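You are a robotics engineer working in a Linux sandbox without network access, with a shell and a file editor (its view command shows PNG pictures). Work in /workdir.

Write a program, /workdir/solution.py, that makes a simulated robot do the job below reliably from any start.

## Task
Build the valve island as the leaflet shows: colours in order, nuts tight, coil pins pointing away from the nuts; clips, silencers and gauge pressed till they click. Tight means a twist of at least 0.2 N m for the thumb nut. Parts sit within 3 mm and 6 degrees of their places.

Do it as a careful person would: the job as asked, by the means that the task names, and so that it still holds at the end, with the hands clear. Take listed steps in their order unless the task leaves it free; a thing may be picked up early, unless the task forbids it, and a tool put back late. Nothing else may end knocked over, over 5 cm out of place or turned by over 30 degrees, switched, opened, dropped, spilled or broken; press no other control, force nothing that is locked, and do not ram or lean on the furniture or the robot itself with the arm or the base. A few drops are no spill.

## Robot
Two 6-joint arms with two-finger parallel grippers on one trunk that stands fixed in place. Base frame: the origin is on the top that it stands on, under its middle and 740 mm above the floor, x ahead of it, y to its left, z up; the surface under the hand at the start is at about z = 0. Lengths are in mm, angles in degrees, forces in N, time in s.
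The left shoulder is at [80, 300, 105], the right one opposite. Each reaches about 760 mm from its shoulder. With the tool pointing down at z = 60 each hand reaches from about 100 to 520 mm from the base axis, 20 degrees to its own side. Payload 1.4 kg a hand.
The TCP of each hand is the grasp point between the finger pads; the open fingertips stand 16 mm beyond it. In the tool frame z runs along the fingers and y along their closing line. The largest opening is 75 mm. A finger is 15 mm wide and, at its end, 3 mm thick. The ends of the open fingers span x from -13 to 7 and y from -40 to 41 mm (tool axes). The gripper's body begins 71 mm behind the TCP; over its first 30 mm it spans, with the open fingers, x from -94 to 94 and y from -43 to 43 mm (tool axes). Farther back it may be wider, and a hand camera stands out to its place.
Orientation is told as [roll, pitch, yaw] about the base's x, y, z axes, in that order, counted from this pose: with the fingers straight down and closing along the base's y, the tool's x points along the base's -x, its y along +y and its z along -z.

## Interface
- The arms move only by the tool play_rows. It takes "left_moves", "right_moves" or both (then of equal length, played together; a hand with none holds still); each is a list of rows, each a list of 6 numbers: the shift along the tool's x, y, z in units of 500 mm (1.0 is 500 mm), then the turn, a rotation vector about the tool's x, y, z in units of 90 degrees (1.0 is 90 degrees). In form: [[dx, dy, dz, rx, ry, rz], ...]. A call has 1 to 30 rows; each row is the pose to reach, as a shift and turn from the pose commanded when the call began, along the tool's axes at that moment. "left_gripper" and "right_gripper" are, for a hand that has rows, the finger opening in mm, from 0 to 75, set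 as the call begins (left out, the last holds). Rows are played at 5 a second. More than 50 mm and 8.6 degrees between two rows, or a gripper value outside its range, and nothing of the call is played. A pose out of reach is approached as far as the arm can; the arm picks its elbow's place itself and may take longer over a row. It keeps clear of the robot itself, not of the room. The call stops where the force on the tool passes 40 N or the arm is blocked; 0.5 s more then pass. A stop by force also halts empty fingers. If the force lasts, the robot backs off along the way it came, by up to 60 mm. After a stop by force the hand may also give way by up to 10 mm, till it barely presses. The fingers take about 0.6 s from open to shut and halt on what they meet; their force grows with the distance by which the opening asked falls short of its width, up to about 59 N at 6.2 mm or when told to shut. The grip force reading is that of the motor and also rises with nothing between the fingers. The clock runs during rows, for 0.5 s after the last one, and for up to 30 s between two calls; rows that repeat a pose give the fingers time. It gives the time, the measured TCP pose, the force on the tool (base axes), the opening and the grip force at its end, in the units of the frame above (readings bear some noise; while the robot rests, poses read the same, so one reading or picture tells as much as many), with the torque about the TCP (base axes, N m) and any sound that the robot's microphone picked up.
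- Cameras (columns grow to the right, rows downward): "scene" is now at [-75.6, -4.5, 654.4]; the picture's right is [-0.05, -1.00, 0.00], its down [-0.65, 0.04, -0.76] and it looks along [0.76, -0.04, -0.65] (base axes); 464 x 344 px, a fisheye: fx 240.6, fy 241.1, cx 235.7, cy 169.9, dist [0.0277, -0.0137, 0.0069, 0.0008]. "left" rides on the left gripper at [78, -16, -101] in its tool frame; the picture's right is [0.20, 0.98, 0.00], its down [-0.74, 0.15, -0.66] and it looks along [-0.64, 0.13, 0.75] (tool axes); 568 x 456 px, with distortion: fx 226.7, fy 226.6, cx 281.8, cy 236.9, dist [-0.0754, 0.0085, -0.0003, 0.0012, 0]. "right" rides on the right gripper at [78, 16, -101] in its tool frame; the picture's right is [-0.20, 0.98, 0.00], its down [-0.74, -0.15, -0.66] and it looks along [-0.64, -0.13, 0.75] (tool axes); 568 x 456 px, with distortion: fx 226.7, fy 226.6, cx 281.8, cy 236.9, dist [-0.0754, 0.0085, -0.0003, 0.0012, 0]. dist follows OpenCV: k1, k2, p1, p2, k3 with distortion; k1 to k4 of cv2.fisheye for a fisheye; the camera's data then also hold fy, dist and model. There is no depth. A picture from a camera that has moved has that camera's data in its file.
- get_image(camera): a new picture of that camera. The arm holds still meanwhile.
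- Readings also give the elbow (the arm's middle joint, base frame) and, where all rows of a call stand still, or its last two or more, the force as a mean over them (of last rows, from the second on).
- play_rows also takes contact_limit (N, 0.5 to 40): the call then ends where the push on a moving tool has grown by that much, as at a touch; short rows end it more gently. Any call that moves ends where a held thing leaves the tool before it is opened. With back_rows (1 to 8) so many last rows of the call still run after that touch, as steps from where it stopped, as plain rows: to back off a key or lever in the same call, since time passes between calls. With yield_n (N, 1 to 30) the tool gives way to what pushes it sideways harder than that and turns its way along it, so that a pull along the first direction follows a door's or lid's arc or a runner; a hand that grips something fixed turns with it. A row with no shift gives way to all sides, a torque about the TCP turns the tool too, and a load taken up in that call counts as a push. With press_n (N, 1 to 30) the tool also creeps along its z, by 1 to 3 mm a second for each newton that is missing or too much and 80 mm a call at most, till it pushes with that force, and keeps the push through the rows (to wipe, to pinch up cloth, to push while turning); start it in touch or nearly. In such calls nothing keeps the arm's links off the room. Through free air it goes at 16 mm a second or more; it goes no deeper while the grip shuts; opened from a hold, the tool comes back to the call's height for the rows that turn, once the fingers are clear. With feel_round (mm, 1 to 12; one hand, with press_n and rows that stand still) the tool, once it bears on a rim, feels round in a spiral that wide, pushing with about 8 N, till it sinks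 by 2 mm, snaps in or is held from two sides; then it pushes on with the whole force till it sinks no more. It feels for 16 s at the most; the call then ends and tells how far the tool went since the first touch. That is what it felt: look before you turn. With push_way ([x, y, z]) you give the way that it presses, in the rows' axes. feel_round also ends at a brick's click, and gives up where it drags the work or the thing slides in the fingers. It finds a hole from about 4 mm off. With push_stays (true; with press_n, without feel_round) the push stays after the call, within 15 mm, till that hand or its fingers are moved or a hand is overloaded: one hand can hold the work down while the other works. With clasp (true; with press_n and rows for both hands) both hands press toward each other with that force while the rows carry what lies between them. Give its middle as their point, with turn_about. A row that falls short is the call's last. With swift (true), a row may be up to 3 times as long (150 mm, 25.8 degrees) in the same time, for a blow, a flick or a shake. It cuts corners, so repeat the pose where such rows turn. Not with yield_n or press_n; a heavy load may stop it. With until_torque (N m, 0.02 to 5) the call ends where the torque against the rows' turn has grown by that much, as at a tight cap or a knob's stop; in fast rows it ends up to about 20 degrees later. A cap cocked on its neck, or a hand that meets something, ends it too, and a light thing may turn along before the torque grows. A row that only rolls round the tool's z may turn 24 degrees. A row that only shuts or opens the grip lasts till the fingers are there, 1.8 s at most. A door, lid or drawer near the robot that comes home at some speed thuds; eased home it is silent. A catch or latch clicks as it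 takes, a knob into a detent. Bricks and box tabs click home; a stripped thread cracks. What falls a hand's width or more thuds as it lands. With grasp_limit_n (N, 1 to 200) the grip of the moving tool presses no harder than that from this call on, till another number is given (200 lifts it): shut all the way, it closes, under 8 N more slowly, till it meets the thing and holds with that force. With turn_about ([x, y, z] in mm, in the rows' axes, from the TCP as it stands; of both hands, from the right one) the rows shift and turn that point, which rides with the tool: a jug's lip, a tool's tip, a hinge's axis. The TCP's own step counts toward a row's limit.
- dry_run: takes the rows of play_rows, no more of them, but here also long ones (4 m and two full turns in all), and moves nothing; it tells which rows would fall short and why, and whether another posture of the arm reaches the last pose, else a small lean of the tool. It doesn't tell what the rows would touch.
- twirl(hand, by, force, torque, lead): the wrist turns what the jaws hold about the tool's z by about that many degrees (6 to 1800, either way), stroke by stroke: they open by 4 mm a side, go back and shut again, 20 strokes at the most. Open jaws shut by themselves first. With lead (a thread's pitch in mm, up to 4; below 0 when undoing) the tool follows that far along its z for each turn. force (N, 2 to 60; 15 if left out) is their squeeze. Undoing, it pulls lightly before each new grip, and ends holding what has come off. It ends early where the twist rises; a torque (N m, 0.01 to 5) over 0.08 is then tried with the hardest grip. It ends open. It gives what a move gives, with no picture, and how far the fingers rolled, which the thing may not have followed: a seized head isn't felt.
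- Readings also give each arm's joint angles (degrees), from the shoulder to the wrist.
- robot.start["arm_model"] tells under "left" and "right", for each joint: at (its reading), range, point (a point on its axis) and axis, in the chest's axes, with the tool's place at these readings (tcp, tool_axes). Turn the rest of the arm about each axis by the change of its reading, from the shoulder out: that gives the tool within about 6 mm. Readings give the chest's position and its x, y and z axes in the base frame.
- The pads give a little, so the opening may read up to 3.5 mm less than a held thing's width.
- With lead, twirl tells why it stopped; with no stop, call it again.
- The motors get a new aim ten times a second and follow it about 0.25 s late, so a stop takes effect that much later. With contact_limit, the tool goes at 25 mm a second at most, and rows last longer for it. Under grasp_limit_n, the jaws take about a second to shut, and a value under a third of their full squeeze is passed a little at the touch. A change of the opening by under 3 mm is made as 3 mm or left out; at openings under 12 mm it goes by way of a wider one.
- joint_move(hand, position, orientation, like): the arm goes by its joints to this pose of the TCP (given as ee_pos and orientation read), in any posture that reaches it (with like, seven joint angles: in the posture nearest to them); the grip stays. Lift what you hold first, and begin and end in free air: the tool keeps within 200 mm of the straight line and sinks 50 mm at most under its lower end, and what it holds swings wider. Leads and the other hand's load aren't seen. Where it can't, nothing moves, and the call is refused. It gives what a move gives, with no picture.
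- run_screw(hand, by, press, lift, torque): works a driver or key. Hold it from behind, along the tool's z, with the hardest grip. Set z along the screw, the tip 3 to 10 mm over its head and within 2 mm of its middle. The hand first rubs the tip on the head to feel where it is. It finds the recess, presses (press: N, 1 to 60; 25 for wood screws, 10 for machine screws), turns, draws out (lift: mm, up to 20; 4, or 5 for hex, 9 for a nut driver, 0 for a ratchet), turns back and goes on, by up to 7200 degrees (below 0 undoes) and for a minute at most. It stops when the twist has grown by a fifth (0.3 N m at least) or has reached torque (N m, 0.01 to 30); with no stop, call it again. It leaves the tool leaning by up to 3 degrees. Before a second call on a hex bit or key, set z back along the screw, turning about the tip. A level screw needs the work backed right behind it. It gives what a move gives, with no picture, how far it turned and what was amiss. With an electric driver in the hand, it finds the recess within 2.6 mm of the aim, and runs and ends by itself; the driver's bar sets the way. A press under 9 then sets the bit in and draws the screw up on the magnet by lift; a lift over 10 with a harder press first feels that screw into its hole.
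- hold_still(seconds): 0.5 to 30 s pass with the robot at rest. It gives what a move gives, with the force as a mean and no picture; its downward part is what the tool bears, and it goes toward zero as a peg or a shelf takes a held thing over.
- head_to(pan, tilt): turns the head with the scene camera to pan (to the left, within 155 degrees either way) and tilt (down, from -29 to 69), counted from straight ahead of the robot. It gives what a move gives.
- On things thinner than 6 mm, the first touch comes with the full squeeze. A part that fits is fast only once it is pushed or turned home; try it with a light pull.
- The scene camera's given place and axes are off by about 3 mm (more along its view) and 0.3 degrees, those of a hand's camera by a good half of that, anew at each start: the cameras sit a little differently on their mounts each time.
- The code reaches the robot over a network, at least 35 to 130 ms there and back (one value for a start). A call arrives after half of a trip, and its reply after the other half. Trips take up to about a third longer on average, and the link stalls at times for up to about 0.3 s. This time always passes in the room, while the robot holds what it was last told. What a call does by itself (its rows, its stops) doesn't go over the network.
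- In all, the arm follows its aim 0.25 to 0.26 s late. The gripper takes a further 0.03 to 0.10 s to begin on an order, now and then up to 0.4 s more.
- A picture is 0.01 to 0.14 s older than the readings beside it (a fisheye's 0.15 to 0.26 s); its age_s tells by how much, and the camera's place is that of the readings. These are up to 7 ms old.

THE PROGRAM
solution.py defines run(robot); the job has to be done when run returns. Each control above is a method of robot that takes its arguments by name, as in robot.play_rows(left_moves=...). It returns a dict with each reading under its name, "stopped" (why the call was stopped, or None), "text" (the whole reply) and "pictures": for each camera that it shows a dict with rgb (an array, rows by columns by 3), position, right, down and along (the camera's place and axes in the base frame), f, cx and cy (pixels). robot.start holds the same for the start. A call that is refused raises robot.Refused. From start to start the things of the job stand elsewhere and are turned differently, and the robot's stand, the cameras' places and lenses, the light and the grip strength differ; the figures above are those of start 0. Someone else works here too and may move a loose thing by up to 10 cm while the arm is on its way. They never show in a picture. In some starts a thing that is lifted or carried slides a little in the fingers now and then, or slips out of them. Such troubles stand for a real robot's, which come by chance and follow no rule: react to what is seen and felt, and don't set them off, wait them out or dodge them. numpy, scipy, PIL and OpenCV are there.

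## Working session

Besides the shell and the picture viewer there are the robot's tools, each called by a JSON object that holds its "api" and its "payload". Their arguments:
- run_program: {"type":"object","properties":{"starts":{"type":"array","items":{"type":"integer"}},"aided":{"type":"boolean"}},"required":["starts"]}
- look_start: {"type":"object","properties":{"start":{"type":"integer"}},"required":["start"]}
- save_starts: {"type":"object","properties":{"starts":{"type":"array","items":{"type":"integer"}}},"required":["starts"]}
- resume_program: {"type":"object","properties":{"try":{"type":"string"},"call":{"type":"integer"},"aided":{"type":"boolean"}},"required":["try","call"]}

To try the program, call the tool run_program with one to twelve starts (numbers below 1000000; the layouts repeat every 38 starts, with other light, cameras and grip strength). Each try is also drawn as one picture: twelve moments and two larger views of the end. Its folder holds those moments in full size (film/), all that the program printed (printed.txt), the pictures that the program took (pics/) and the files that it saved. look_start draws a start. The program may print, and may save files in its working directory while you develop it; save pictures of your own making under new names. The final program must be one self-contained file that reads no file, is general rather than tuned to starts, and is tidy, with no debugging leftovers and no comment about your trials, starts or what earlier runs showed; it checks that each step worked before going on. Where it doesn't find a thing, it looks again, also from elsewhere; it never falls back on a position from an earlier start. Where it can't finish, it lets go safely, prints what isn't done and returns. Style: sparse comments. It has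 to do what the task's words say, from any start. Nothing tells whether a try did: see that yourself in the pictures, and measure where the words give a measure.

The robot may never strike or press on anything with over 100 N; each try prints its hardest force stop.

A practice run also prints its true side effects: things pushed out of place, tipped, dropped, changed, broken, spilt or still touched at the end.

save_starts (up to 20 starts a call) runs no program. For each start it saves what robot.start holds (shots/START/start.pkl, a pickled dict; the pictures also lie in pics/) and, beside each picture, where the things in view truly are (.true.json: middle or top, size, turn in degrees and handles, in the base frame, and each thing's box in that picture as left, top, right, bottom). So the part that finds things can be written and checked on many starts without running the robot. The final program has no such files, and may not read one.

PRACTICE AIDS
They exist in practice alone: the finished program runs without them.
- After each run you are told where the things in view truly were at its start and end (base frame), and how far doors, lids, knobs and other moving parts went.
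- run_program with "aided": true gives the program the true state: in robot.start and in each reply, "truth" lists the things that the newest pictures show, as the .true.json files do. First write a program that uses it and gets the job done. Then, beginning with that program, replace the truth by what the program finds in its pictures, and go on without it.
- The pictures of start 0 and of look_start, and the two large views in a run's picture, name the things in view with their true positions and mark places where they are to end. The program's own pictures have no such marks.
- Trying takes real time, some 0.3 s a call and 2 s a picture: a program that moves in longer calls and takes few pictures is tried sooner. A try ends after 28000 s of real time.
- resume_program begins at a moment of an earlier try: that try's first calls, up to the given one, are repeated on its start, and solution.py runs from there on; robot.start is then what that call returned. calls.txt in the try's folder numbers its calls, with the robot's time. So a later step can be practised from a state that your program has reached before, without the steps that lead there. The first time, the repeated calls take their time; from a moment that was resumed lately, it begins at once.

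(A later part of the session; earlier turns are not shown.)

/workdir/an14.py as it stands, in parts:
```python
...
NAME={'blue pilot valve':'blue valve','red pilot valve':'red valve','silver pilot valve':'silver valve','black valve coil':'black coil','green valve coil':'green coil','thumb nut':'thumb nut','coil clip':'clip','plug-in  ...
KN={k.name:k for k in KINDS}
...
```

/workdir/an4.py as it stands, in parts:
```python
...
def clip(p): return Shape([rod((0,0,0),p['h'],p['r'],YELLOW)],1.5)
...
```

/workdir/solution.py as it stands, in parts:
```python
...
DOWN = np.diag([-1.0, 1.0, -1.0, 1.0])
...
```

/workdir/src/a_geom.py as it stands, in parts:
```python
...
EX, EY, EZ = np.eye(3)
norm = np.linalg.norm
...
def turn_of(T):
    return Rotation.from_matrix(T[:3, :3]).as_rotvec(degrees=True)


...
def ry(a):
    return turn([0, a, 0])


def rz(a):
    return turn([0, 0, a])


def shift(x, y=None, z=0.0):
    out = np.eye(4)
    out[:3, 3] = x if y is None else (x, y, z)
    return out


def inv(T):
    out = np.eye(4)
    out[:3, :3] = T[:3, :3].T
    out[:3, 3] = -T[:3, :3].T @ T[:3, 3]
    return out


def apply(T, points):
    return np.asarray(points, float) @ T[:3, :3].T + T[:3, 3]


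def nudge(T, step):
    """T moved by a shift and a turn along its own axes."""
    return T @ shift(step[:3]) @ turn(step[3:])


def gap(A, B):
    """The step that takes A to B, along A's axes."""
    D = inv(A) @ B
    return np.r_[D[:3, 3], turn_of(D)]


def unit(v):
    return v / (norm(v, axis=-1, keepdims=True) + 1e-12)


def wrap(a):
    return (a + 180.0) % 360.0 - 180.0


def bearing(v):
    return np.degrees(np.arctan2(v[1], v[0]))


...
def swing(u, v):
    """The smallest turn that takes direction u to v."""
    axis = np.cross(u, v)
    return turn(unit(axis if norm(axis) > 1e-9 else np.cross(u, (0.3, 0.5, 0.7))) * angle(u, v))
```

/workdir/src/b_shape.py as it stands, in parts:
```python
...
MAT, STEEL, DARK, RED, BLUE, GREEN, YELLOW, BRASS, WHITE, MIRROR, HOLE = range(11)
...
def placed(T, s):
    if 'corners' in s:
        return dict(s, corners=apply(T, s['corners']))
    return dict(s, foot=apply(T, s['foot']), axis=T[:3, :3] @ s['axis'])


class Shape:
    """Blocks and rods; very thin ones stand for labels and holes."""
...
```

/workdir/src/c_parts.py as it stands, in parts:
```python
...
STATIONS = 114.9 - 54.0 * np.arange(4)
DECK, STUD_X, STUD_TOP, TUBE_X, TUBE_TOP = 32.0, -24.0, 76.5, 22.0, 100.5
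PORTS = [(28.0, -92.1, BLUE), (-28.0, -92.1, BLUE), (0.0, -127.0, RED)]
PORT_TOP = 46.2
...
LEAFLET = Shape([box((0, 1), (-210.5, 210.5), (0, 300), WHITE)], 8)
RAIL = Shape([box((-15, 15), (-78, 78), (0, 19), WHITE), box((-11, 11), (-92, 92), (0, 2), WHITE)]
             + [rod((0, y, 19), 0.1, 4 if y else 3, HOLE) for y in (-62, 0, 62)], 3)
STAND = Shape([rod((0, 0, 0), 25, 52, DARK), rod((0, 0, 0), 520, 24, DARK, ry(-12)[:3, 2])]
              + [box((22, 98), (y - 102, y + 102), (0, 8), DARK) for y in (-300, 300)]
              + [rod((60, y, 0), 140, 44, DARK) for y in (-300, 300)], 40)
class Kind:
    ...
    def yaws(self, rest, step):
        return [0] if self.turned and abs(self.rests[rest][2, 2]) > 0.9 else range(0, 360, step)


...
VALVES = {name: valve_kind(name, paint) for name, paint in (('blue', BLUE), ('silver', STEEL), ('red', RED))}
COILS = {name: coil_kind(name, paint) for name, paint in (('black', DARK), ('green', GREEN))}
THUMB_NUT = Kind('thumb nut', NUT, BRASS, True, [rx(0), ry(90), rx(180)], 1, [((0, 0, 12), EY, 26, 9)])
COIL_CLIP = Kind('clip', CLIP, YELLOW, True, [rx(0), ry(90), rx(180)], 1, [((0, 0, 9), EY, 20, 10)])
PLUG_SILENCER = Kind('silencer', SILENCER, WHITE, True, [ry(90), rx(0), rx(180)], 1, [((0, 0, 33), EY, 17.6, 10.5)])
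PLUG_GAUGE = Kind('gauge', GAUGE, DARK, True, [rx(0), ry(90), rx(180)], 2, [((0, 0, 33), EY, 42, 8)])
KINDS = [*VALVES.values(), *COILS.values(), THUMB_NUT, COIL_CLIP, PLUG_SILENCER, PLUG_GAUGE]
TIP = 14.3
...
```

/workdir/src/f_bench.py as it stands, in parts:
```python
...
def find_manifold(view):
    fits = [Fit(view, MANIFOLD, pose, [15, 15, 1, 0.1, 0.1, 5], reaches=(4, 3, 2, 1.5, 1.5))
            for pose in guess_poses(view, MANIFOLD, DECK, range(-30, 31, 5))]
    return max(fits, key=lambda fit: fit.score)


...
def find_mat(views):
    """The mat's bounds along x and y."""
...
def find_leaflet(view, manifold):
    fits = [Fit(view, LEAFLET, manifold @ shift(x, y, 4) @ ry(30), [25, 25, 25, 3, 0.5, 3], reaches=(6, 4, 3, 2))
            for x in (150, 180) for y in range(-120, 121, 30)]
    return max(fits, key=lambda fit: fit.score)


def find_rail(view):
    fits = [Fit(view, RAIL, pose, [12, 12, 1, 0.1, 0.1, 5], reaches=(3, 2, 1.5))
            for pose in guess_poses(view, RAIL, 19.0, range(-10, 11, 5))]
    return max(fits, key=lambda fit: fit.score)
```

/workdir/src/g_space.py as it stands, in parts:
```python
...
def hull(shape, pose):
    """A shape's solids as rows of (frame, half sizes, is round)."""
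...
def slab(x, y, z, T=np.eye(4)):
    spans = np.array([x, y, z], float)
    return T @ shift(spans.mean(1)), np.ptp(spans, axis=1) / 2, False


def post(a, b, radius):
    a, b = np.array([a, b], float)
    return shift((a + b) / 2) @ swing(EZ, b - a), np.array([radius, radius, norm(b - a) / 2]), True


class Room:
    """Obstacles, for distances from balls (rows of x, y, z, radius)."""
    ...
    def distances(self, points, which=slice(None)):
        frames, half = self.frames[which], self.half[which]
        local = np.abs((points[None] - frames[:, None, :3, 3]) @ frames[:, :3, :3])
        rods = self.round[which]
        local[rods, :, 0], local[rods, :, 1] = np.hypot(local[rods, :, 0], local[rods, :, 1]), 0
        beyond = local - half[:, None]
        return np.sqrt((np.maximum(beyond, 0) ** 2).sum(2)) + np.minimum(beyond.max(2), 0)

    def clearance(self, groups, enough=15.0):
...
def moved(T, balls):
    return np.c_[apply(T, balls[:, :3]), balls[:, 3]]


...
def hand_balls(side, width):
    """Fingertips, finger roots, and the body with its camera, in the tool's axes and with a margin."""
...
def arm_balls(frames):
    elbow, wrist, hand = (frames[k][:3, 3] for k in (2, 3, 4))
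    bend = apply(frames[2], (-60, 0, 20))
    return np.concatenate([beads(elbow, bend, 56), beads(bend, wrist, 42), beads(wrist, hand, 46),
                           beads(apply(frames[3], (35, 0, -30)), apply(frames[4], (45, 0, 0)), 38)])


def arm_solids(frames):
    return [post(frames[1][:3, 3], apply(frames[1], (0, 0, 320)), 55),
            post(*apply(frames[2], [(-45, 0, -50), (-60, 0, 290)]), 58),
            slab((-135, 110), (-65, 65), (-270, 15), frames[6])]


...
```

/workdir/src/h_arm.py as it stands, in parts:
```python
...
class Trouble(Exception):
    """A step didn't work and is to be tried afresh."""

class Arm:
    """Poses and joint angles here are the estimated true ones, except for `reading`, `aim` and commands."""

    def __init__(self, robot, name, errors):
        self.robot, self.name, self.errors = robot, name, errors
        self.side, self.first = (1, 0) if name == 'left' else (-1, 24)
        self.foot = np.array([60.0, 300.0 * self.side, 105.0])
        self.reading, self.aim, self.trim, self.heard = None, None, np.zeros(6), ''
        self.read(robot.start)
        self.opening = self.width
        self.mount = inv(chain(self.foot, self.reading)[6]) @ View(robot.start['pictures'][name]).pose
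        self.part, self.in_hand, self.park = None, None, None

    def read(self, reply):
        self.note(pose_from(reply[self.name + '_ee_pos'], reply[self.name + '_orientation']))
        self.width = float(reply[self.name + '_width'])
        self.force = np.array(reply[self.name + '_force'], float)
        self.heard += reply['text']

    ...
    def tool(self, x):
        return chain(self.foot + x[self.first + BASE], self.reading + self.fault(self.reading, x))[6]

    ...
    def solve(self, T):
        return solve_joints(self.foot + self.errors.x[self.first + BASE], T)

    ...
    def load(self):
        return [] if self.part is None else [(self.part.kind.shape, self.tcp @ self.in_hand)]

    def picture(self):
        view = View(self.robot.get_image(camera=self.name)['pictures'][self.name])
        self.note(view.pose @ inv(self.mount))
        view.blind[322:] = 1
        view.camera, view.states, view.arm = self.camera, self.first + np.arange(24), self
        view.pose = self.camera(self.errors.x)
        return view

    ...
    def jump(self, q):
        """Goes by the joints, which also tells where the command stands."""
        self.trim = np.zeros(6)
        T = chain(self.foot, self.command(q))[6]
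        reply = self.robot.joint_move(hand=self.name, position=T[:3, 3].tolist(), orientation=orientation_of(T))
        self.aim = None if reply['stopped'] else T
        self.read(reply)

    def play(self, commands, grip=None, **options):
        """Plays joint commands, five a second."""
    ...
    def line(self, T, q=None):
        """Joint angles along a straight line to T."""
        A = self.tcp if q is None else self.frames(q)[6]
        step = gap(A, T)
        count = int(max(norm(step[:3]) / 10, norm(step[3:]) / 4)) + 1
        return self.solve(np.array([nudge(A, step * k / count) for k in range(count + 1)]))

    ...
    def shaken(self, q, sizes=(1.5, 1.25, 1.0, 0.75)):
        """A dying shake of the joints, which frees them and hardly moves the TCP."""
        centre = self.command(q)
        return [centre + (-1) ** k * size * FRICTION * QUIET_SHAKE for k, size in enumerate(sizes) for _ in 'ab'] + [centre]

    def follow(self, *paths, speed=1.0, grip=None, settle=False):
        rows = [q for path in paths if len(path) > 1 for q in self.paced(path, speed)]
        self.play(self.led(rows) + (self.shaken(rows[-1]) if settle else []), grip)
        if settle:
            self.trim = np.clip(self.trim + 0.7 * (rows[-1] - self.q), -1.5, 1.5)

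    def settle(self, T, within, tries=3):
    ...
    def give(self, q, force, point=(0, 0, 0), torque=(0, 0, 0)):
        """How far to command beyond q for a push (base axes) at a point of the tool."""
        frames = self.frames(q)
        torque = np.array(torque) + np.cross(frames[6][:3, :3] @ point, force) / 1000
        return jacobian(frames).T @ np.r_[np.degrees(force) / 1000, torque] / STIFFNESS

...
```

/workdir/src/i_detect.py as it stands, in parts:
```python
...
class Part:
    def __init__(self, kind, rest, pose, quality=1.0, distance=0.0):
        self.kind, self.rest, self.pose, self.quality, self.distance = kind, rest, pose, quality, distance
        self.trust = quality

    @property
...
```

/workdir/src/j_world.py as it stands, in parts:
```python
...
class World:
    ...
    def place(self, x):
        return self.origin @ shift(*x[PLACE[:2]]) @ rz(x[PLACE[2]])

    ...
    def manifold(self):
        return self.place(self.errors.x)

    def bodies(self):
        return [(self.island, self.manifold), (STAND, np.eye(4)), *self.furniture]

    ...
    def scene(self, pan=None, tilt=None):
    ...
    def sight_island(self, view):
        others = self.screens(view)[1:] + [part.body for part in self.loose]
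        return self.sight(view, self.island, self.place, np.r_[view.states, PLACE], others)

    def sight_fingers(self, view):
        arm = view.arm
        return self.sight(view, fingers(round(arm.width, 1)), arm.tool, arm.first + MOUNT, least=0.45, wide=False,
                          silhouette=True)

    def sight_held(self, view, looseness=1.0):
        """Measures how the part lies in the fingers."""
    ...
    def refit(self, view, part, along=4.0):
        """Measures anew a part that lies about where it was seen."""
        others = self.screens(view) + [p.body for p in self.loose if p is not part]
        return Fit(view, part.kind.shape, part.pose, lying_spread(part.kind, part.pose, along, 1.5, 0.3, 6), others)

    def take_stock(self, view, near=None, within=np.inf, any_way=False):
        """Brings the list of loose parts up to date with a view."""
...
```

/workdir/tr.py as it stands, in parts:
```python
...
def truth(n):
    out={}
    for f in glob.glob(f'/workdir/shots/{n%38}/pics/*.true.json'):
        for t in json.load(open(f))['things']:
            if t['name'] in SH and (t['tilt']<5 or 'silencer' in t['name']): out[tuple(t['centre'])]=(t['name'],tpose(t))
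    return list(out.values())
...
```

```bash
cd /workdir && cat > src/k_plan.py <<'E'


# ---------------------------------------------------------------- choosing grips

LIFT, HAND_OVER = 36.0, 9.0
LOW_POINTS = np.array([(6.3, 0, TIP, 1), (-6.6, 0, TIP, 1), (-48, 0, -34, 1), (-92, 0, -64, 1), (84, 0, -108, 1)])
LOW_MARGINS = np.array([1.5, 1.5, 5, 9, 32])


class Seat:
    """A part's place on the manifold. travel: how far it slides on. mouth: its point that meets first."""

    def __init__(self, kind, label, spot, travel, mouth=(0, 0, 0), leans=(-65, 40)):
        self.kind, self.label, self.pose, self.travel = kind, label, shift(*spot), travel
        self.mouth, self.leans = mouth, leans


class Stance:
    """A hand on a part that is at a certain pose."""

    def __init__(self, arm, part_pose, grip, width, opening):
        self.arm, self.part_pose, self.grip, self.width, self.opening = arm, part_pose, grip, width, opening
        self.tool = part_pose @ grip


@functools.lru_cache(maxsize=None)
def grips(kind):
    """Poses of the tool on a part, the widths there, and how much each is disliked."""
    out, own = [], Room(hull(kind.shape, np.eye(4)))
    for rank, (point, closing, width, depth) in enumerate(kind.holds):
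        for flip, lean in itertools.product((0,) if kind.turned else (0, 180), range(-180, 180, 10)):
            G = shift(point) @ swing(EY, closing) @ ry(lean) @ rz(flip) @ DOWN @ shift(0, 0, -depth)
            if own.clearance([moved(G, balls) for balls in hand_balls(0, width + 4)]) > 0.3:
                out.append((G, width, 1.5 * rank))
    return [np.array(column) for column in zip(*out)]


def hand_clearance(arm, q, room, width, load=(), enough=15.0):
    frames = arm.frames(q)
    groups = [moved(frames[6], balls) for balls in (*hand_balls(arm.side, round(width)), *load)]
    shoulder = Room([post(frames[1][:3, 3], frames[2][:3, 3], 34)]).clearance(groups[1:], enough)
    return room.clearance(groups + [arm_balls(frames) + [0, 0, 0, 6]], shoulder)


class Plan:
    """The easiest way for a part to its seat, laying it down on the way if need be.

    Tables run over arm, state (0: as it lies, 1: seated, others: laid down), spin about its own axis, and grip.
    """

    def __init__(self, world, part, seat, detours):
        self.world, self.kind, self.seat = world, part.kind, seat
        solids = world.solids(without=part)
        self.rooms = [Room(solids + arm_solids(world.other(arm).frames(world.other(arm).park))) for arm in world.arms]
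        states = [(part.pose, part.rest, 0), (world.manifold @ seat.pose, 0, 0)]
        if detours:
            states += [(shift(spot) @ rz(yaw) @ rest, k, HAND_OVER + 5 * (k > 0))
                       for spot in self.free_spots(Room(solids), part) for k, rest in enumerate(part.kind.rests)
                       for yaw in part.kind.yaws(k, 30) if k == 0 or part.rest > 0]
        poses, self.rests, self.tolls = (np.array(column) for column in zip(*states))
        self.poses = poses[:, None] @ np.array([rz(a) for a in range(0, 360, 15 if part.kind.turned else 360)])
        self.lifts = np.where(np.arange(len(poses)) == 1, seat.travel + 8, LIFT)
        self.costs, self.openings = self.rough_costs(), {}
        self.costs[[arm is not part.seen_by for arm in world.arms], 0] += 1.0
        self.cost, self.pick, self.place, self.next_rest = np.inf, None, None, None
        for _ in range(1200):
            cost, keys = self.cheapest()
            unchecked = [key for key in keys if key not in self.openings]
            if not unchecked and keys:
                self.cost, self.pick, self.place = cost, self.stance(keys[0]), self.stance(keys[1])
                self.next_rest = None if keys[1][1] == 1 else self.rests[keys[1][1]]
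            if not unchecked:
                break
            for key in unchecked:
                self.check(key)

    def free_spots(self, room, part):
        """Open places on the mat: some that both hands reach, and one near the part."""
        (_, far), (right, left) = self.world.mat
        x, y = SPOTS[:, 0], SPOTS[:, 1]
        spots = SPOTS[(x > 120) & (x < far - 150) & (y > right + 120) & (y < left - 80) & (self.world.unseen < 0.5)]
        space = np.minimum(room.distances(spots + 8 * EZ).min(0), room.distances(spots + 50 * EZ).min(0))
        space = np.minimum(space - part.kind.shape.radius, 45)
        reach = np.array([norm(spots[:, :2] - arm.foot[:2], axis=1) for arm in self.world.arms])
        awkward = [np.maximum(reach.max(0) - 340, 0)] * 2 + [np.abs(r - 300) / 2 for r in reach]
        out = []
        for cost in awkward:
            worth = space - 0.25 * cost - 0.02 * norm(spots - part.centre, axis=1) - 1e3 * (space < 12)
            for spot in out:
                worth -= 30 * (norm(spots - spot, axis=1) < 60)
            if len(spots) and worth.max() > -500:
                out.append(spots[worth.argmax()])
        return out

    def rough_costs(self):
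        G, _, dislike = grips(self.kind)
        T = self.poses[:, :, None] @ G
        lean = np.degrees(np.arcsin(np.clip(T[..., 2, 0], -1, 1)))
        ok = (T[..., 2, 2] < -0.4) & (np.abs(T[..., 2, 1]) < 0.2) & (T[..., 2, :] @ LOW_POINTS.T > LOW_MARGINS).all(-1)
        ok[1] &= (lean[1] > self.seat.leans[0] - 1) & (lean[1] < self.seat.leans[1] + 1)
        raised = T.copy()
        raised[..., 2, 3] += self.lifts[:, None, None]
        costs = np.full((2, *ok.shape), np.inf)
        for cost, arm in zip(costs, self.world.arms):
            q = arm.solve(T[ok])
            leeway = np.minimum(arm.leeway(q), arm.leeway(arm.solve(raised[ok])) + 1)
            strain = (np.abs(q[:, 4]) / 60 + np.abs(q[:, 5]) / 150 + np.maximum(q[:, 1] - 20, 0) / 25
                      + 12 / np.maximum(leeway, 1) + np.abs(lean[ok] + 10) / 20)
            cost[ok] = np.where(leeway > 3, strain, np.inf)
        return costs + dislike / 2

    def cheapest(self):
        best = self.costs.min(2)
        holding, lying = [best[:, 1]], []
        for _ in range(2 * (len(self.tolls) > 2)):
            lying.append((best[:, 2:] + holding[-1][:, None]).min((0, 2)) + self.tolls[2:])
            holding.append(np.minimum(best[:, 1], (best[:, 2:] + lying[-1][:, None]).min(1)))
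        total, keys, state = (best[:, 0] + holding[-1]).min(), [], 0
        while np.isfinite(total) and state != 1:
            hold = holding.pop()
            arm, grip = np.unravel_index((best[:, state] + hold).argmin(), hold.shape)
            after = 1 if hold[arm, grip] == best[arm, 1, grip] else 2 + (best[arm, 2:, grip] + lying.pop()).argmin()
            keys += [(arm, s, self.costs[arm, s, :, grip].argmin(), grip) for s in (state, after)]
            state = after
        return total, keys

    def stance(self, key):
        G, widths, _ = grips(self.kind)
        return Stance(self.world.arms[key[0]], self.poses[key[1:3]], G[key[3]], widths[key[3]], self.openings.get(key))

    def check(self, key):
        stance, best = self.stance(key), np.inf
        self.openings[key] = None
        for extra, cost in ((9, 0),) if key[1] == 1 else ((22, 0), (12, 1.5)):
            space = 9.0
            for height in (0, 0.5, 1):
                q = stance.arm.solve(shift(0, 0, height * self.lifts[key[1]]) @ stance.tool)
                if space >= 2:
                    space = hand_clearance(stance.arm, q, self.rooms[key[0]], stance.width + extra, enough=space)
            if space >= 2 and cost + 0.5 * (9 - space) < best:
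                best, self.openings[key] = cost + 0.5 * (9 - space), stance.width + extra
            if best < 1.5:
                break
        self.costs[key] += best


# ---------------------------------------------------------------- finding a way

TUCKED = np.array([0, -10, 85, 70, 0, 0.0])
UNKNOWN_THINGS = slab((-300, 900), (-1200, 1200), (-50, 70))


def joint_line(a, b):
    return np.linspace(a, b, int(np.abs((b - a) / (2, 2, 2, 3, 3, 4)).max()) + 2)


class Router:
    """Ways for one arm as it is now. Long moves stay above anything that may lie unseen on the bench."""

    def __init__(self, world, arm, opening):
        other = world.other(arm)
        solids = world.solids() + arm_solids(other.frames(other.q))
        self.arm, self.opening = arm, opening
        self.low, self.high = Room(solids + [slab((-300, 900), (-1200, 1200), (-50, 0))]), Room(solids + [UNKNOWN_THINGS])
        self.load = []
        if arm.part is not None:
            spots = arm.part.kind.shape.rims[::5, 0]
            self.load = [np.c_[apply(arm.in_hand, spots), np.zeros(len(spots))]]

    def space(self, q, room):
        return hand_clearance(self.arm, q, room, self.opening, self.load)

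    def clear(self, path, room, least):
        if self.arm.leeway(path[1:]).min(initial=9) < min(self.arm.leeway(path[0]), 1) - 1:
            return False
        return all(self.space(q, room) >= least for k in (2, 0, 1, 3) for q in path[k::4])

    def ways_up(self, q):
        """Short paths from q to where there is room all round."""
        least, T = min(self.space(q, self.low), 9) - 2, self.arm.frames(q)[6]
        inward = unit((self.arm.foot - T[:3, 3]) * (1, 1, 0))
        paths = [q[None]] + [self.arm.line(shift(rise * EZ + pull * inward) @ T, q)
                             for pull in (0, 45, 110, -50) for rise in (30, 60, 100)]
        paths += [joint_line(q, np.r_[q[0], TUCKED[1:5], q[5]])]
        good = (p for p in paths if self.arm.leeway(p[-1]) > -1 and self.space(p[-1], self.high) >= 14
                and self.clear(p, self.low, least))
        return list(itertools.islice(good, 3))

    def route(self, start, goal):
        """Paths that lead from start to goal one after another."""
        step = gap(self.arm.frames(start)[6], self.arm.frames(goal)[6])
        if norm(step[:3]) < 150 and norm(step[3:]) < 50:
            path = self.arm.line(self.arm.frames(goal)[6], start)
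            if self.clear(path, self.low, min(self.space(start, self.low), self.space(goal, self.low), 11) - 1.5):
                return [path]
        pairs = list(itertools.product(self.ways_up(start), self.ways_up(goal)))
        tucked = [np.r_[q[0], TUCKED[1:5], q[5]] for q in (start, goal)]
        between = (tucked[0] + tucked[1]) / 2
        vias = [[], [between], tucked[:1], tucked[1:], tucked, [TUCKED], [between * (1, 1, 1, 1, 1, 0)],
                [tucked[0] * (0, 1, 1, 1, 1, 1), TUCKED], [tucked[0], TUCKED, tucked[1]]]
        for via, (up, down) in itertools.product(vias, pairs):
            stops = [up[-1], *via, down[-1]]
            paths = [joint_line(a, b) for a, b in zip(stops, stops[1:])]
            if all(self.clear(path, self.high, 12) for path in paths):
                return [up, *paths, down[::-1]]
        raise Trouble(f'no free way for the {self.arm.name} arm')

    def lookouts(self, target, like=None, distance=245):
        """Joint angles from which the hand's camera sees a point, the best first."""
        arm = self.arm
        heading = bearing(target - arm.foot)
        turns = [(rz(heading + yaw) @ ry(lean) @ DOWN) for yaw in range(-90, 91, 30) for lean in (10, -5, -20, -35, -50)]
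        like = rz(heading) @ ry(-15) @ DOWN if like is None else shift(-like[:3, 3]) @ like
        found = []
        for R, far in itertools.product([like] + turns, (0, 35, 80, 150)):
            seen = arm.mount[:3, 3] + (distance + far) * np.array([-0.53, 0.07 * arm.side, 0.845])
            T = shift(target) @ R @ shift(-seen)
            found.append((norm(turn_of(inv(like) @ R)) / 20 + far / 35, T))
        for q in arm.solve(np.array([T for _, T in sorted(found, key=lambda f: f[0])])):
            if arm.leeway(q) > 3 and self.space(q, self.high) >= 14:
                yield q
E
cat > src/l_handle.py <<'E'


# ---------------------------------------------------------------- looking round, picking up, laying down

HEAD_POSES = ((28, 60), (-28, 60))


class Handler(World):
    def travel(self, arm, q, opening=None, settle=False):
        opening = arm.opening if opening is None else opening
        router = Router(self, arm, opening if arm.part is None else arm.width)
        if arm.aim is None:
            for path in router.ways_up(arm.q)[:1]:
                if len(path) > 1:
                    arm.follow(path)
            arm.jump(arm.q)
        paths = router.route(arm.q, q)
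        if len(paths) > 1 and len(paths[0]) > 1 and opening != arm.opening:
            arm.follow(paths.pop(0))
        arm.follow(*paths, grip=None if opening == arm.opening else opening, settle=settle)

    def make_room(self, arm):
        if np.abs(arm.q - arm.park).max() > 8:
            self.travel(arm, arm.park)

    def look_at(self, arm, target, like=None, distance=245):
        """A picture of a point by a hand's camera; an empty hand opens for it."""
        self.make_room(self.other(arm))
        opening = 75.0 if arm.part is None else None
        for q in itertools.islice(Router(self, arm, opening or arm.width).lookouts(target, like, distance), 4):
            try:
                Router(self, arm, opening or arm.width).route(arm.q, q)
            except Trouble:
                continue
            self.travel(arm, q, opening)
            return arm.picture()
        raise Trouble(f'the {arm.name} hand gets no view')

    def prepare(self):
        """Finds the fixed things, parks the arms, and lets each hand learn its errors on the manifold."""
        for pose in ((), (0, 48), (25, 48), (-25, 48)):
            view = self.scene(*pose)
            fit = find_manifold(view)
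            if fit.score > 0.6:
                break
        else:
            raise Unfinished('the manifold was not found')
        self.origin = shift(*fit.pose[:2, 3]) @ rz(bearing(fit.pose[:3, 0]))
        views = [view] + [self.scene(*pose) for pose in HEAD_POSES]
        self.furnish(views)
        for view in views:
            self.sight_island(view)
            self.take_stock(view)
        for arm in self.arms:
            arm.park = self.parking(arm, 45)
            self.travel(arm, arm.park, 75.0)
        views += [self.scene(*pose) for pose in HEAD_POSES]
        self.furnish(views)
        for view in views[-2:]:
            self.take_stock(view)
        for arm in self.arms:
            self.calibrate(arm)

    def furnish(self, views):
        self.mat = find_mat(views)
        self.mat[0, 0] = max(self.mat[0, 0], -40)
        leaflet = max((find_leaflet(view, self.manifold) for view in views[::2]), key=lambda fit: fit.score)
        rail = max((find_rail(view) for view in views), key=lambda fit: fit.score)
        self.furniture = [(LEAFLET, leaflet.pose)] + [(RAIL, rail.pose)] * (rail.score > 0.6)

    def parking(self, arm, outward):
        room = Room(self.solids())
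        poses = [TUCKED + (arm.side * heading, 0, 0, 0, 0, 0) for heading in range(outward, -16, -15)]
        return next((q for q in poses if hand_clearance(arm, q, room, 75, enough=50) >= 45), poses[-1])

    def calibrate(self, arm):
        seen = 0
        for along, yaw, lean in ((40, 0, -20), (-60, 55, -35), (-20, -55, -5), (80, -20, -45), (0, 25, -10), (0, 0, -30)):
            target = apply(self.manifold, (0, 30 * arm.side + along, DECK))
            view = self.look_at(arm, target, rz(bearing(target - arm.foot) / 2 + yaw) @ ry(lean) @ DOWN, 270)
            self.sight_fingers(view)
            if self.sight_island(view):
                self.take_stock(view)
                seen += 1
            if seen == 4:
                return
        if seen < 2:
            raise Unfinished(f'the {arm.name} hand does not see the manifold')

    def search(self, kind, around=None):
        """Looks with the head, then with the hands wherever least has been seen, till a part of this kind shows."""
        self.unseen = np.maximum(self.unseen, 0.3)
        for outward in (45, 0):
            for arm in self.arms:
                self.travel(arm, self.parking(arm, outward))
            for pose in HEAD_POSES:
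                self.take_stock(self.scene(*pose))
            if any(part.kind is kind and part.quality > 0.4 for part in self.loose):
                return
        hidden = Room([solid for body in self.bodies() for solid in hull(*body)]).distances(SPOTS).min(0) < 15
        (near, far), (right, left) = self.mat
        on_mat = (SPOTS[:, 0] > near + 20) & (SPOTS[:, 0] < far - 50) & (SPOTS[:, 1] > right + 50) & (SPOTS[:, 1] < left)
        patches = norm(SPOTS[:, None] - SPOTS[None, ::2], axis=2) < 110
        for _ in range(30):
            reach = np.array([norm(SPOTS[:, :2] - arm.foot[:2], axis=1) for arm in self.arms])
            weights = self.unseen * on_mat * ~hidden * (reach.min(0) < 680)
            if around is not None:
                weights *= 1 + 10 * (norm(SPOTS - around, axis=1) < 160)
            best = (weights @ patches).argmax()
            target = np.average(SPOTS, 0, weights * patches[:, best] + 1e-9)
            self.unseen[patches[:, best]] *= 0.4
            try:
                arm = min(self.arms, key=lambda a: norm(target - a.foot))
                self.take_stock(self.look_at(arm, target, distance=280), any_way=True)
            except Trouble:
                continue
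            if any(part.kind is kind and part.quality > 0.35 for part in self.loose):
                return
        raise Unfinished(f'no {kind.name} was found')

    def choose(self, seat):
        """The part to take for a seat, and the plan for it."""
        parts = [part for part in self.loose if part.kind is seat.kind]
        options = []
        for detours in (False, True):
            for part in parts:
                plan = Plan(self, part, seat, detours)
                doubt = 20 * max(0.5 - part.quality, 0) + 4 * part.failures - 3 * (part.seen_by is not None)
                options.append((plan.cost + doubt, part, plan))
            if options and min(option[0] for option in options) < HAND_OVER + 3:
                break
        return min(options, key=lambda option: option[0])[1:] if options else (None, None)

    def fetch(self, seat):
        """Gets a part into a hand, held so that it can go to its seat."""
        last_seen = None
        for _ in range(16):
            part, plan = self.choose(seat)
            if part is None:
                self.search(seat.kind, last_seen)
                continue
            last_seen = part.centre
            arm = plan.pick.arm if plan.pick else min(self.arms, key=lambda a: norm(part.centre - a.foot))
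            if part.seen_by is not arm:
                self.inspect(arm, part, plan.pick and plan.pick.tool)
            elif plan.pick is None:
                part.failures, part.seen_by = part.failures + 1, None
                if part.failures > 2:
                    self.loose.remove(part)
            elif self.pick(part, plan.pick):
                if plan.next_rest is None:
                    return plan.place
                self.lay_down(plan.place, plan.next_rest)
        raise Trouble(f'no {seat.kind.name} could be picked up')

    def inspect(self, arm, part, like):
        """Looks at a part and what lies round it from close by."""
        centre = part.centre
        part.trust = 0.0
        view = self.look_at(arm, centre, like)
        found = self.take_stock(view, centre, 140)
        if not any(p.kind is part.kind and p.quality > 0.5 for p in found):
            found = self.take_stock(view, centre, 140, any_way=True)
        for old in self.loose:
            old.seen_by = arm if old in found and norm(old.centre - centre) < 60 else None
            old.failures = max(old.failures, part.failures * (norm(old.centre - centre) < 24))
        if part in self.loose:
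            self.loose.remove(part)

    def pick(self, part, stance):
        arm = stance.arm
        self.travel(arm, arm.solve(shift(0, 0, LIFT) @ stance.tool), stance.opening, settle=True)
        fit = self.refit(arm.picture(), part)
        part.seen_by = None
        if fit.score < 0.45 or norm(fit.pose[:3, 3] - part.pose[:3, 3]) > 10:
            part.failures += 0.5
            return False
        T = fit.pose @ inv(part.pose) @ stance.tool
        part.pose, part.failures = fit.pose, part.failures + 1
        arm.follow(arm.line(shift(0, 0, LIFT - 8) @ T), speed=0.4)
        arm.follow(arm.line(shift(0, 0, 2) @ T), speed=0.35, settle=True)
        arm.settle(T, 1.6)
        in_hand = inv(arm.tcp) @ part.pose
        arm.grip(0)
        if not stance.width - 4.5 < arm.width < stance.width + 2.5:
            self.let_go(arm, stance.opening)
            return False
        off = gap(inv(stance.grip) @ inv(in_hand), np.eye(4))
        arm.part, arm.in_hand = part, nudge(np.eye(4), -off * (1, 0, 1, 0, 1, 0)) @ inv(stance.grip)
        arm.held_width = arm.width
        self.loose.remove(part)
        arm.follow(arm.line(shift(0, 0, LIFT) @ T), speed=0.5)
        return True

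    def let_go(self, arm, opening, lift=LIFT):
        arm.grip(opening)
        arm.part = None
        path = arm.line(shift(0, 0, lift) @ arm.tcp)
        arm.follow(path[:max((arm.leeway(path) > -2).sum(), 2)], speed=0.4)

    def lay_down(self, stance, rest):
        arm, part = stance.arm, stance.arm.part
        self.travel(arm, arm.solve(shift(0, 0, LIFT) @ stance.tool), settle=True)
        view = arm.picture()
        self.sight_held(view)
        T = stance.part_pose @ inv(arm.in_hand)
        arm.follow(arm.line(shift(0, 0, 4) @ T), speed=0.35, settle=True)
        q = arm.solve(T)
        arm.play(arm.shaken(q + arm.give(q, -2 * EZ), (1.0, 0.75)))
        self.loose.append(Part(part.kind, rest, stance.part_pose))
        self.let_go(arm, stance.opening)
E
python - <<'E'
p='/workdir/src/i_detect.py'; s=open(p).read()
s=s.replace("        self.trust = quality\n","        self.trust, self.seen_by, self.failures = quality, None, 0\n"); open(p,'w').write(s)
p='/workdir/src/h_arm.py'; s=open(p).read()
s=s.replace('''class Arm:''','''class Unfinished(Exception):
    """The job can't go on."""


class Arm:''').replace("self.part, self.in_hand, self.park = None, None, None","self.part, self.in_hand, self.held_width, self.park = None, None, None, None"); open(p,'w').write(s)
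E
cat > an20.py <<'E'
from an14 import *
Ms=pickle.load(open('man38.pkl','rb'))
class R0:
    def __init__(s,n): s.start=load(n)
def seats():
    S=[Seat(VALVES[c],'v',(0,y,DECK),44.5,(STUD_X,0,0)) for c,y in zip(('blue','silver','red','silver'),STATIONS)]
    S+=[Seat(THUMB_NUT,'n',(STUD_X,y,62),14.5,leans=(0,0)) for y in STATIONS]
    S+=[Seat(COILS[c],'c',(TUBE_X,y,62),38.5) for c,y in zip(('black','green','green','black'),STATIONS)]
    S+=[Seat(COIL_CLIP,'k',(TUBE_X,y,92),8.5) for y in STATIONS]
    S+=[Seat(PLUG_SILENCER if p==BLUE else PLUG_GAUGE,'s',(x,y,PORT_TOP-13),13) for x,y,p in PORTS]
    return S
lean=lambda s:round(np.degrees(np.arcsin(s.tool[2,0])))
if __name__=='__main__':
  for n in map(int,sys.argv[1:]):
    t0=time.time(); W=Handler(R0(n)); v=W.scene(); W.origin=Ms[n]; W.furnish([v]); W.furniture[1:]=[(RAIL,Ms[n]@shift(116,-280))]; W.unseen*=0
    W.mat=np.array([[-40,Ms[n][0,3]+390],[Ms[n][1,3]-598,Ms[n][1,3]+598]])
    W.take_stock(v); T=[Part(KN[NAME[a]],0,P) for a,P in truth(n)]
    for t in T:
        if t.kind is PLUG_SILENCER: t.pose=shift(*t.centre[:2])@rz(bearing(t.pose[:3,2]))@t.kind.rests[0]
    W.loose=T+[p for p in W.loose if p.quality>.5 and p.kind in (PLUG_GAUGE,PLUG_SILENCER) and all(norm(p.centre-t.centre)>35 for t in T)]
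    for a in W.arms: a.park=W.parking(a,45); a.reading=a.park.copy()
    out=[]
    for seat in seats():
        s=''
        for k in range(4):
            part,plan=W.choose(seat)
            if part is None: s='-'; break
            if plan.pick is None: s+=f'FAIL{part.centre[:2].round()}'; W.loose.remove(part); break
            arm=plan.pick.arm; s+=f'{arm.name[0]}{lean(plan.pick)}'+(f'>{lean(plan.place)}' if lean(plan.pick)!=lean(plan.place) else '')
            try:
                R=Router(W,arm,75); q0=next(R.lookouts(part.centre,plan.pick.tool),None)
                if q0 is None: s+='!nolook'; q0=arm.park
                R.route(arm.park,q0); q1=arm.solve(shift(0,0,LIFT)@plan.pick.tool); Router(W,arm,plan.pick.opening).route(q0,q1)
                W.loose.remove(part); arm.part,arm.in_hand=part,inv(plan.pick.grip)
                q2=arm.solve(shift(0,0,seat.travel+8 if plan.next_rest is None else LIFT)@plan.place.tool); Router(W,arm,plan.pick.width).route(q1,q2)
            except Trouble as e: s+='!route%d'%(arm.part is not None)
            if part in W.loose: W.loose.remove(part)
            arm.part=None
            if plan.next_rest is None: s+=f'({plan.cost:.0f})'; break
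            W.loose.append(Part(part.kind,plan.next_rest,plan.place.part_pose)); W.loose[-1].seen_by=arm; s+='+'
        W.island=Shape(W.island.solids+[placed(seat.pose,x) for x in seat.kind.shape.solids]); out.append(seat.label+':'+s)
    print(n,'%.0fs'%(time.time()-t0),' '.join(out),flush=True)
E
timeout 550 python an20.py 0 1 2
```

```text
0 11s v:r-10(4) v:r-10(5) v:r-10(3) v:r-10(5) n:r0(6) n:r0(9) n:l-10+r0(5) n:l-10+r0(5) c:r-10(3) c:r-10+r-10(2) c:FAIL[ 176. -328.] c:r-10+r-10(2) k:r-10(5) k:r-10(5) k:r-10(5) k:r-30(8) s:r30>-60(8) s:- s:r-10(3)
1 9s v:l-10(3) v:l-10(4) v:- v:l-10!nolook(9) n:l0(4) n:l0(5) n:l0(6) n:l-40+l0(4) c:r-10+l-10(3) c:l-10(3) c:- c:r-20(6) k:l-10(6) k:l-10(6) k:r-20(7) k:r-20(7) s:r-10+r30>-60(6) s:r-10+r30>-60(6) s:l-10(7)
2 17s v:l-10(7) v:l-10!nolook(4) v:l-10(4) v:l10!nolook(10) n:l0(5) n:l0(6) n:l-40+l0(3) n:- c:r-10+l-10(3) c:l-10(4) c:r-10+l-10(3) c:r-40(8) k:l-10(5) k:l-10(6) k:l-10(6) k:- s:r30>-60(10) s:r-10+r30>-60(6) s:l-10(4)
```

```bash
cd /workdir && sed -i "s/s+='!nolook';/s+=f'!nolook{part.centre[:2].round()}';/" an20.py && export OMP_NUM_THREADS=1 OPENBLAS_NUM_THREADS=1; (timeout 570 python an20.py $(seq 0 2 37) > /tmp/p0.txt 2>&1 &) ; timeout 570 python an20.py $(seq 1 2 37) > /tmp/p1.txt 2>&1; sleep 20; cat /tmp/p0.txt /tmp/p1.txt | sed 's/\[ */[/g; s/\.  */,/g' | awk '{o=""; for(i=3;i<=NF;i++) if($i ~ /FAIL|!|\+.*\+/) o=o" "$i; print $1,$2,o}' | sort -n
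```

```text
0 15s  c:FAIL[176,-328.]
1 15s  v:l-10!nolook[86,169.](9)
2 13s  v:l-10!nolook[178,220.](4) v:l10!nolook[82,425.](10)
3 14s  v:l-10!nolook[182,352.](5)
4 17s 
5 18s 
6 11s  c:FAIL[534,-657.]
7 18s  c:r10!nolook[155,-319.]+l-10(4) c:FAIL[459,-52.]
8 10s 
9 15s 
10 13s  k:r20!nolook[159,-281.](11)
11 16s  c:FAIL[193,-279.]
12 17s  v:r-10!nolook[171,-217.](4) k:FAIL[4,-355.]
13 15s  s:r10!route1+r30>-60(7)
14 13s  v:l-10!nolook[176,207.](6)
15 16s 
16 15s  k:r-10!nolook[165,-268.]+l-10(5)
17 13s  k:r-10!nolook[154,-315.](9)
18 11s  c:FAIL[209,-276.] k:r20!nolook[133,-316.](11)
19 9s  v:r-10!nolook[186,-302.](4) k:FAIL[608,-585.]
20 11s  c:FAIL[610,-122.]
21 10s  s:FAIL[442,-57.]
22 15s  v:l10!nolook[165,249.](12)
23 15s  v:l-10!nolook[150,219.]+r-10(4) c:FAIL[417,-145.] k:r10!route0(12)
24 12s  s:FAIL[448,-134.]
25 13s 
26 9s  s:FAIL[480,-196.] s:FAIL[481,-677.]
27 18s  s:FAIL[446,-135.]
28 15s  c:FAIL[512,-494.] c:r-10!nolook[170,-286.]+r-10(2) s:FAIL[645,-497.]
29 14s  c:r-10!nolook[150,-267.]+r-10(3)
30 18s  c:FAIL[612,-413.] k:r10!nolook[142,-300.](9)
31 17s  s:r0!nolook[129,-230.]+r30>-60(7)
32 15s  c:r-10!nolook[168,-307.](5)
33 13s  c:FAIL[465,-168.] s:FAIL[496,-488.]
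34 15s  c:r-10!nolook[153,-343.](8) k:r10!nolook[113,-244.](12)
35 17s  s:FAIL[485,-128.]
36 11s  v:r-10!nolook[168,-308.](6)
37 16s 
```

```bash
cd /workdir && cat > an21.py <<'E'
from an20 import *
def setup(n):
    W=Handler(R0(n)); v=W.scene(); W.origin=Ms[n]; W.furnish([v]); W.furniture[1:]=[(RAIL,Ms[n]@shift(116,-280))]; W.unseen*=0
    W.mat=np.array([[-40,Ms[n][0,3]+390],[Ms[n][1,3]-598,Ms[n][1,3]+598]])
    T=[Part(KN[NAME[a]],0,P) for a,P in truth(n)]
    for t in T:
        if t.kind is PLUG_SILENCER: t.pose=shift(*t.centre[:2])@rz(bearing(t.pose[:3,2]))@t.kind.rests[0]
    W.loose=T
    for a in W.arms: a.park=W.parking(a,45); a.reading=a.park.copy()
    return W
CASES=[(0,176,-328),(6,534,-657),(7,459,-52),(11,193,-279),(12,4,-355),(18,209,-276),(19,608,-585),(20,610,-122),(21,442,-57),(23,417,-145),(24,448,-134),(26,480,-196),(26,481,-677),(27,446,-135),(28,512,-494),(28,645,-497),(30,612,-413),(33,465,-168),(33,496,-488),(35,485,-128)]
if __name__=='__main__':
  for n,x,y in CASES:
    W=setup(n); part=min(W.loose,key=lambda p:norm(p.centre[:2]-(x,y)))
    if norm(part.centre[:2]-(x,y))>10: print(n,'not in truth'); continue
    S=seats(); k=[s.kind for s in S].index(part.kind)
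    if 'silencer' in part.kind.name: k=16
    for s in S[:k]:
        W.island=Shape(W.island.solids+[placed(s.pose,z) for z in s.kind.shape.solids])
    W.loose=[p for p in W.loose if p is part or KINDS.index(p.kind)>=KINDS.index(part.kind)]
    plan=Plan(W,part,S[k],True); C=plan.rough_costs(); out=[]
    named=[('bound',W.solids()[:3]),('island',hull(W.island,W.manifold)),('stand',hull(STAND,np.eye(4))),('leaf',hull(*W.furniture[0])),('rail',hull(*W.furniture[1])),('loose',[s for p in W.loose if p is not part for s in hull(*p.body)] or [slab((0,1),(0,1),(-900,-800))])]
    for a,sp,g in np.argwhere(np.isfinite(C[:,0])):
        st=plan.stance((a,0,sp,g)); q=st.arm.solve(st.tool)
        c=[(hand_clearance(st.arm,q,Room(s),st.width+12),nm) for nm,s in named]; sh=hand_clearance(st.arm,q,Room([slab((0,1),(0,1),(-900,-800))]),st.width+12)
        m=min(c); out.append((round(m[0],1),'shoulder' if sh<=m[0] else m[1],st.arm.name[0],lean(st),int(q[5])))
    arm=min(W.arms,key=lambda a:norm(a.foot-part.centre)); h=bearing(part.centre-arm.foot)
    ax=part.pose[:3,2] if part.kind is PLUG_SILENCER else part.pose[:3,0]
    print(n,part.kind.name,'OK' if plan.pick else '--','r',round(norm((part.centre-arm.foot)[:2])),'yaw-head',round(wrap(bearing(ax)-h)),'yaw',round(bearing(ax)),'relM',(part.centre-W.manifold[:3,3])[:2].round(),len(out),sorted(out)[::-1][:3])
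E
python an21.py | sed 's/np.float64//g'
```

```text
0 green coil -- r 119 yaw-head -161 yaw -175 relM [-168.  -87.] 10 [((-2.1), 'island', 'r', 20, 9), ((-12.8), 'island', 'r', 30, 7), ((-15.9), 'shoulder', 'r', 10, 10)]
6 black coil -- r 593 yaw-head -83 yaw -120 relM [ 190. -471.] 0 []
7 green coil -- r 470 yaw-head 116 yaw 148 relM [118. -10.] 11 [((-4.4), 'island', 'r', -10, -61), ((-6.4), 'island', 'r', 0, 111), ((-16.3), 'island', 'l', -30, 8)]
11 black coil -- r 135 yaw-head 19 yaw 28 relM [-155.  -35.] 10 [((-0.3), 'island', 'r', 20, 10), ((-13.5), 'shoulder', 'r', 10, 12), ((-15.3), 'island', 'r', 30, 8)]
12 clip -- r 78 yaw-head -33 yaw -169 relM [-295. -169.] 79 [((-2.7), 'stand', 'r', 20, 34), ((-3.5), 'stand', 'r', 10, 36), ((-5.7), 'stand', 'r', 30, 27)]
18 black coil -- r 151 yaw-head 22 yaw 31 relM [-145.  -37.] 10 [((1.6), 'shoulder', 'r', 10, 14), ((-8.0), 'island', 'r', 20, 12), ((-12.6), 'shoulder', 'r', 0, 17)]
19 clip -- r 618 yaw-head 10 yaw -17 relM [ 254. -353.] 4 [((-2.4), 'rail', 'r', -40, 23), ((-7.0), 'leaf', 'r', -40, 9), ((-19.5), 'leaf', 'r', -40, -3)]
20 green coil -- r 578 yaw-head -60 yaw -42 relM [ 261. -284.] 1 [((-22.0), 'leaf', 'r', 40, 109)]
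21 silencer -- r 453 yaw-head 4 yaw 36 relM [91. 79.] 4 [((-8.2), 'island', 'r', -10, 3), ((-11.4), 'island', 'r', -20, 3), ((-26.2), 'island', 'r', -30, 3)]
23 black coil -- r 389 yaw-head 168 yaw -169 relM [115.  46.] 6 [((-5.2), 'island', 'r', -20, -12), ((-6.9), 'leaf', 'r', 0, -11), ((-10.3), 'island', 'r', -10, -11)]
24 silencer -- r 422 yaw-head -177 yaw -154 relM [ 95. 107.] 5 [((-0.0), 'island', 'r', -10, 2), ((-0.8), 'island', 'r', 0, 2), ((-16.9), 'island', 'r', -20, 2)]
26 silencer -- r 433 yaw-head -19 yaw -5 relM [138.  47.] 5 [((-10.9), 'island', 'r', -10, -17), ((-19.7), 'leaf', 'r', 0, -16), ((-27.8), 'island', 'r', -30, -18)]
26 silencer -- r 565 yaw-head -88 yaw -130 relM [ 139. -434.] 0 []
27 silencer -- r 420 yaw-head 8 yaw 31 relM [ 90. 100.] 5 [((-6.4), 'island', 'r', 0, 6), ((-15.5), 'island', 'r', -10, 7), ((-17.0), 'island', 'r', -20, 7)]
28 green coil -- r 492 yaw-head 110 yaw 87 relM [ 161. -253.] 8 [((0.6), 'leaf', 'r', -20, -69), ((-1.9), 'leaf', 'r', 0, 106), ((-3.9), 'leaf', 'r', 10, 102)]
28 silencer -- r 617 yaw-head 58 yaw 39 relM [ 294. -256.] 0 []
30 black coil -- r 563 yaw-head -33 yaw -45 relM [ 265. -277.] 2 [((-6.1), 'leaf', 'r', -30, -32), ((-14.6), 'leaf', 'r', -40, -31)]
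33 black coil -- r 426 yaw-head -28 yaw -10 relM [115. -28.] 5 [((2.0), 'island', 'r', 0, -25), ((-12.2), 'island', 'r', -20, -28), ((-12.5), 'island', 'r', -10, -27)]
33 silencer -- r 475 yaw-head -91 yaw -114 relM [ 146. -348.] 10 [((-7.5), 'rail', 'r', 20, 77), ((-7.5), 'rail', 'r', 10, 81), ((-7.5), 'rail', 'r', 0, 85)]
35 silencer -- r 458 yaw-head -38 yaw -16 relM [140. -95.] 5 [((-4.7), 'island', 'r', -10, -35), ((-16.3), 'island', 'l', -40, 26), ((-28.2), 'island', 'r', -20, -37)]
```

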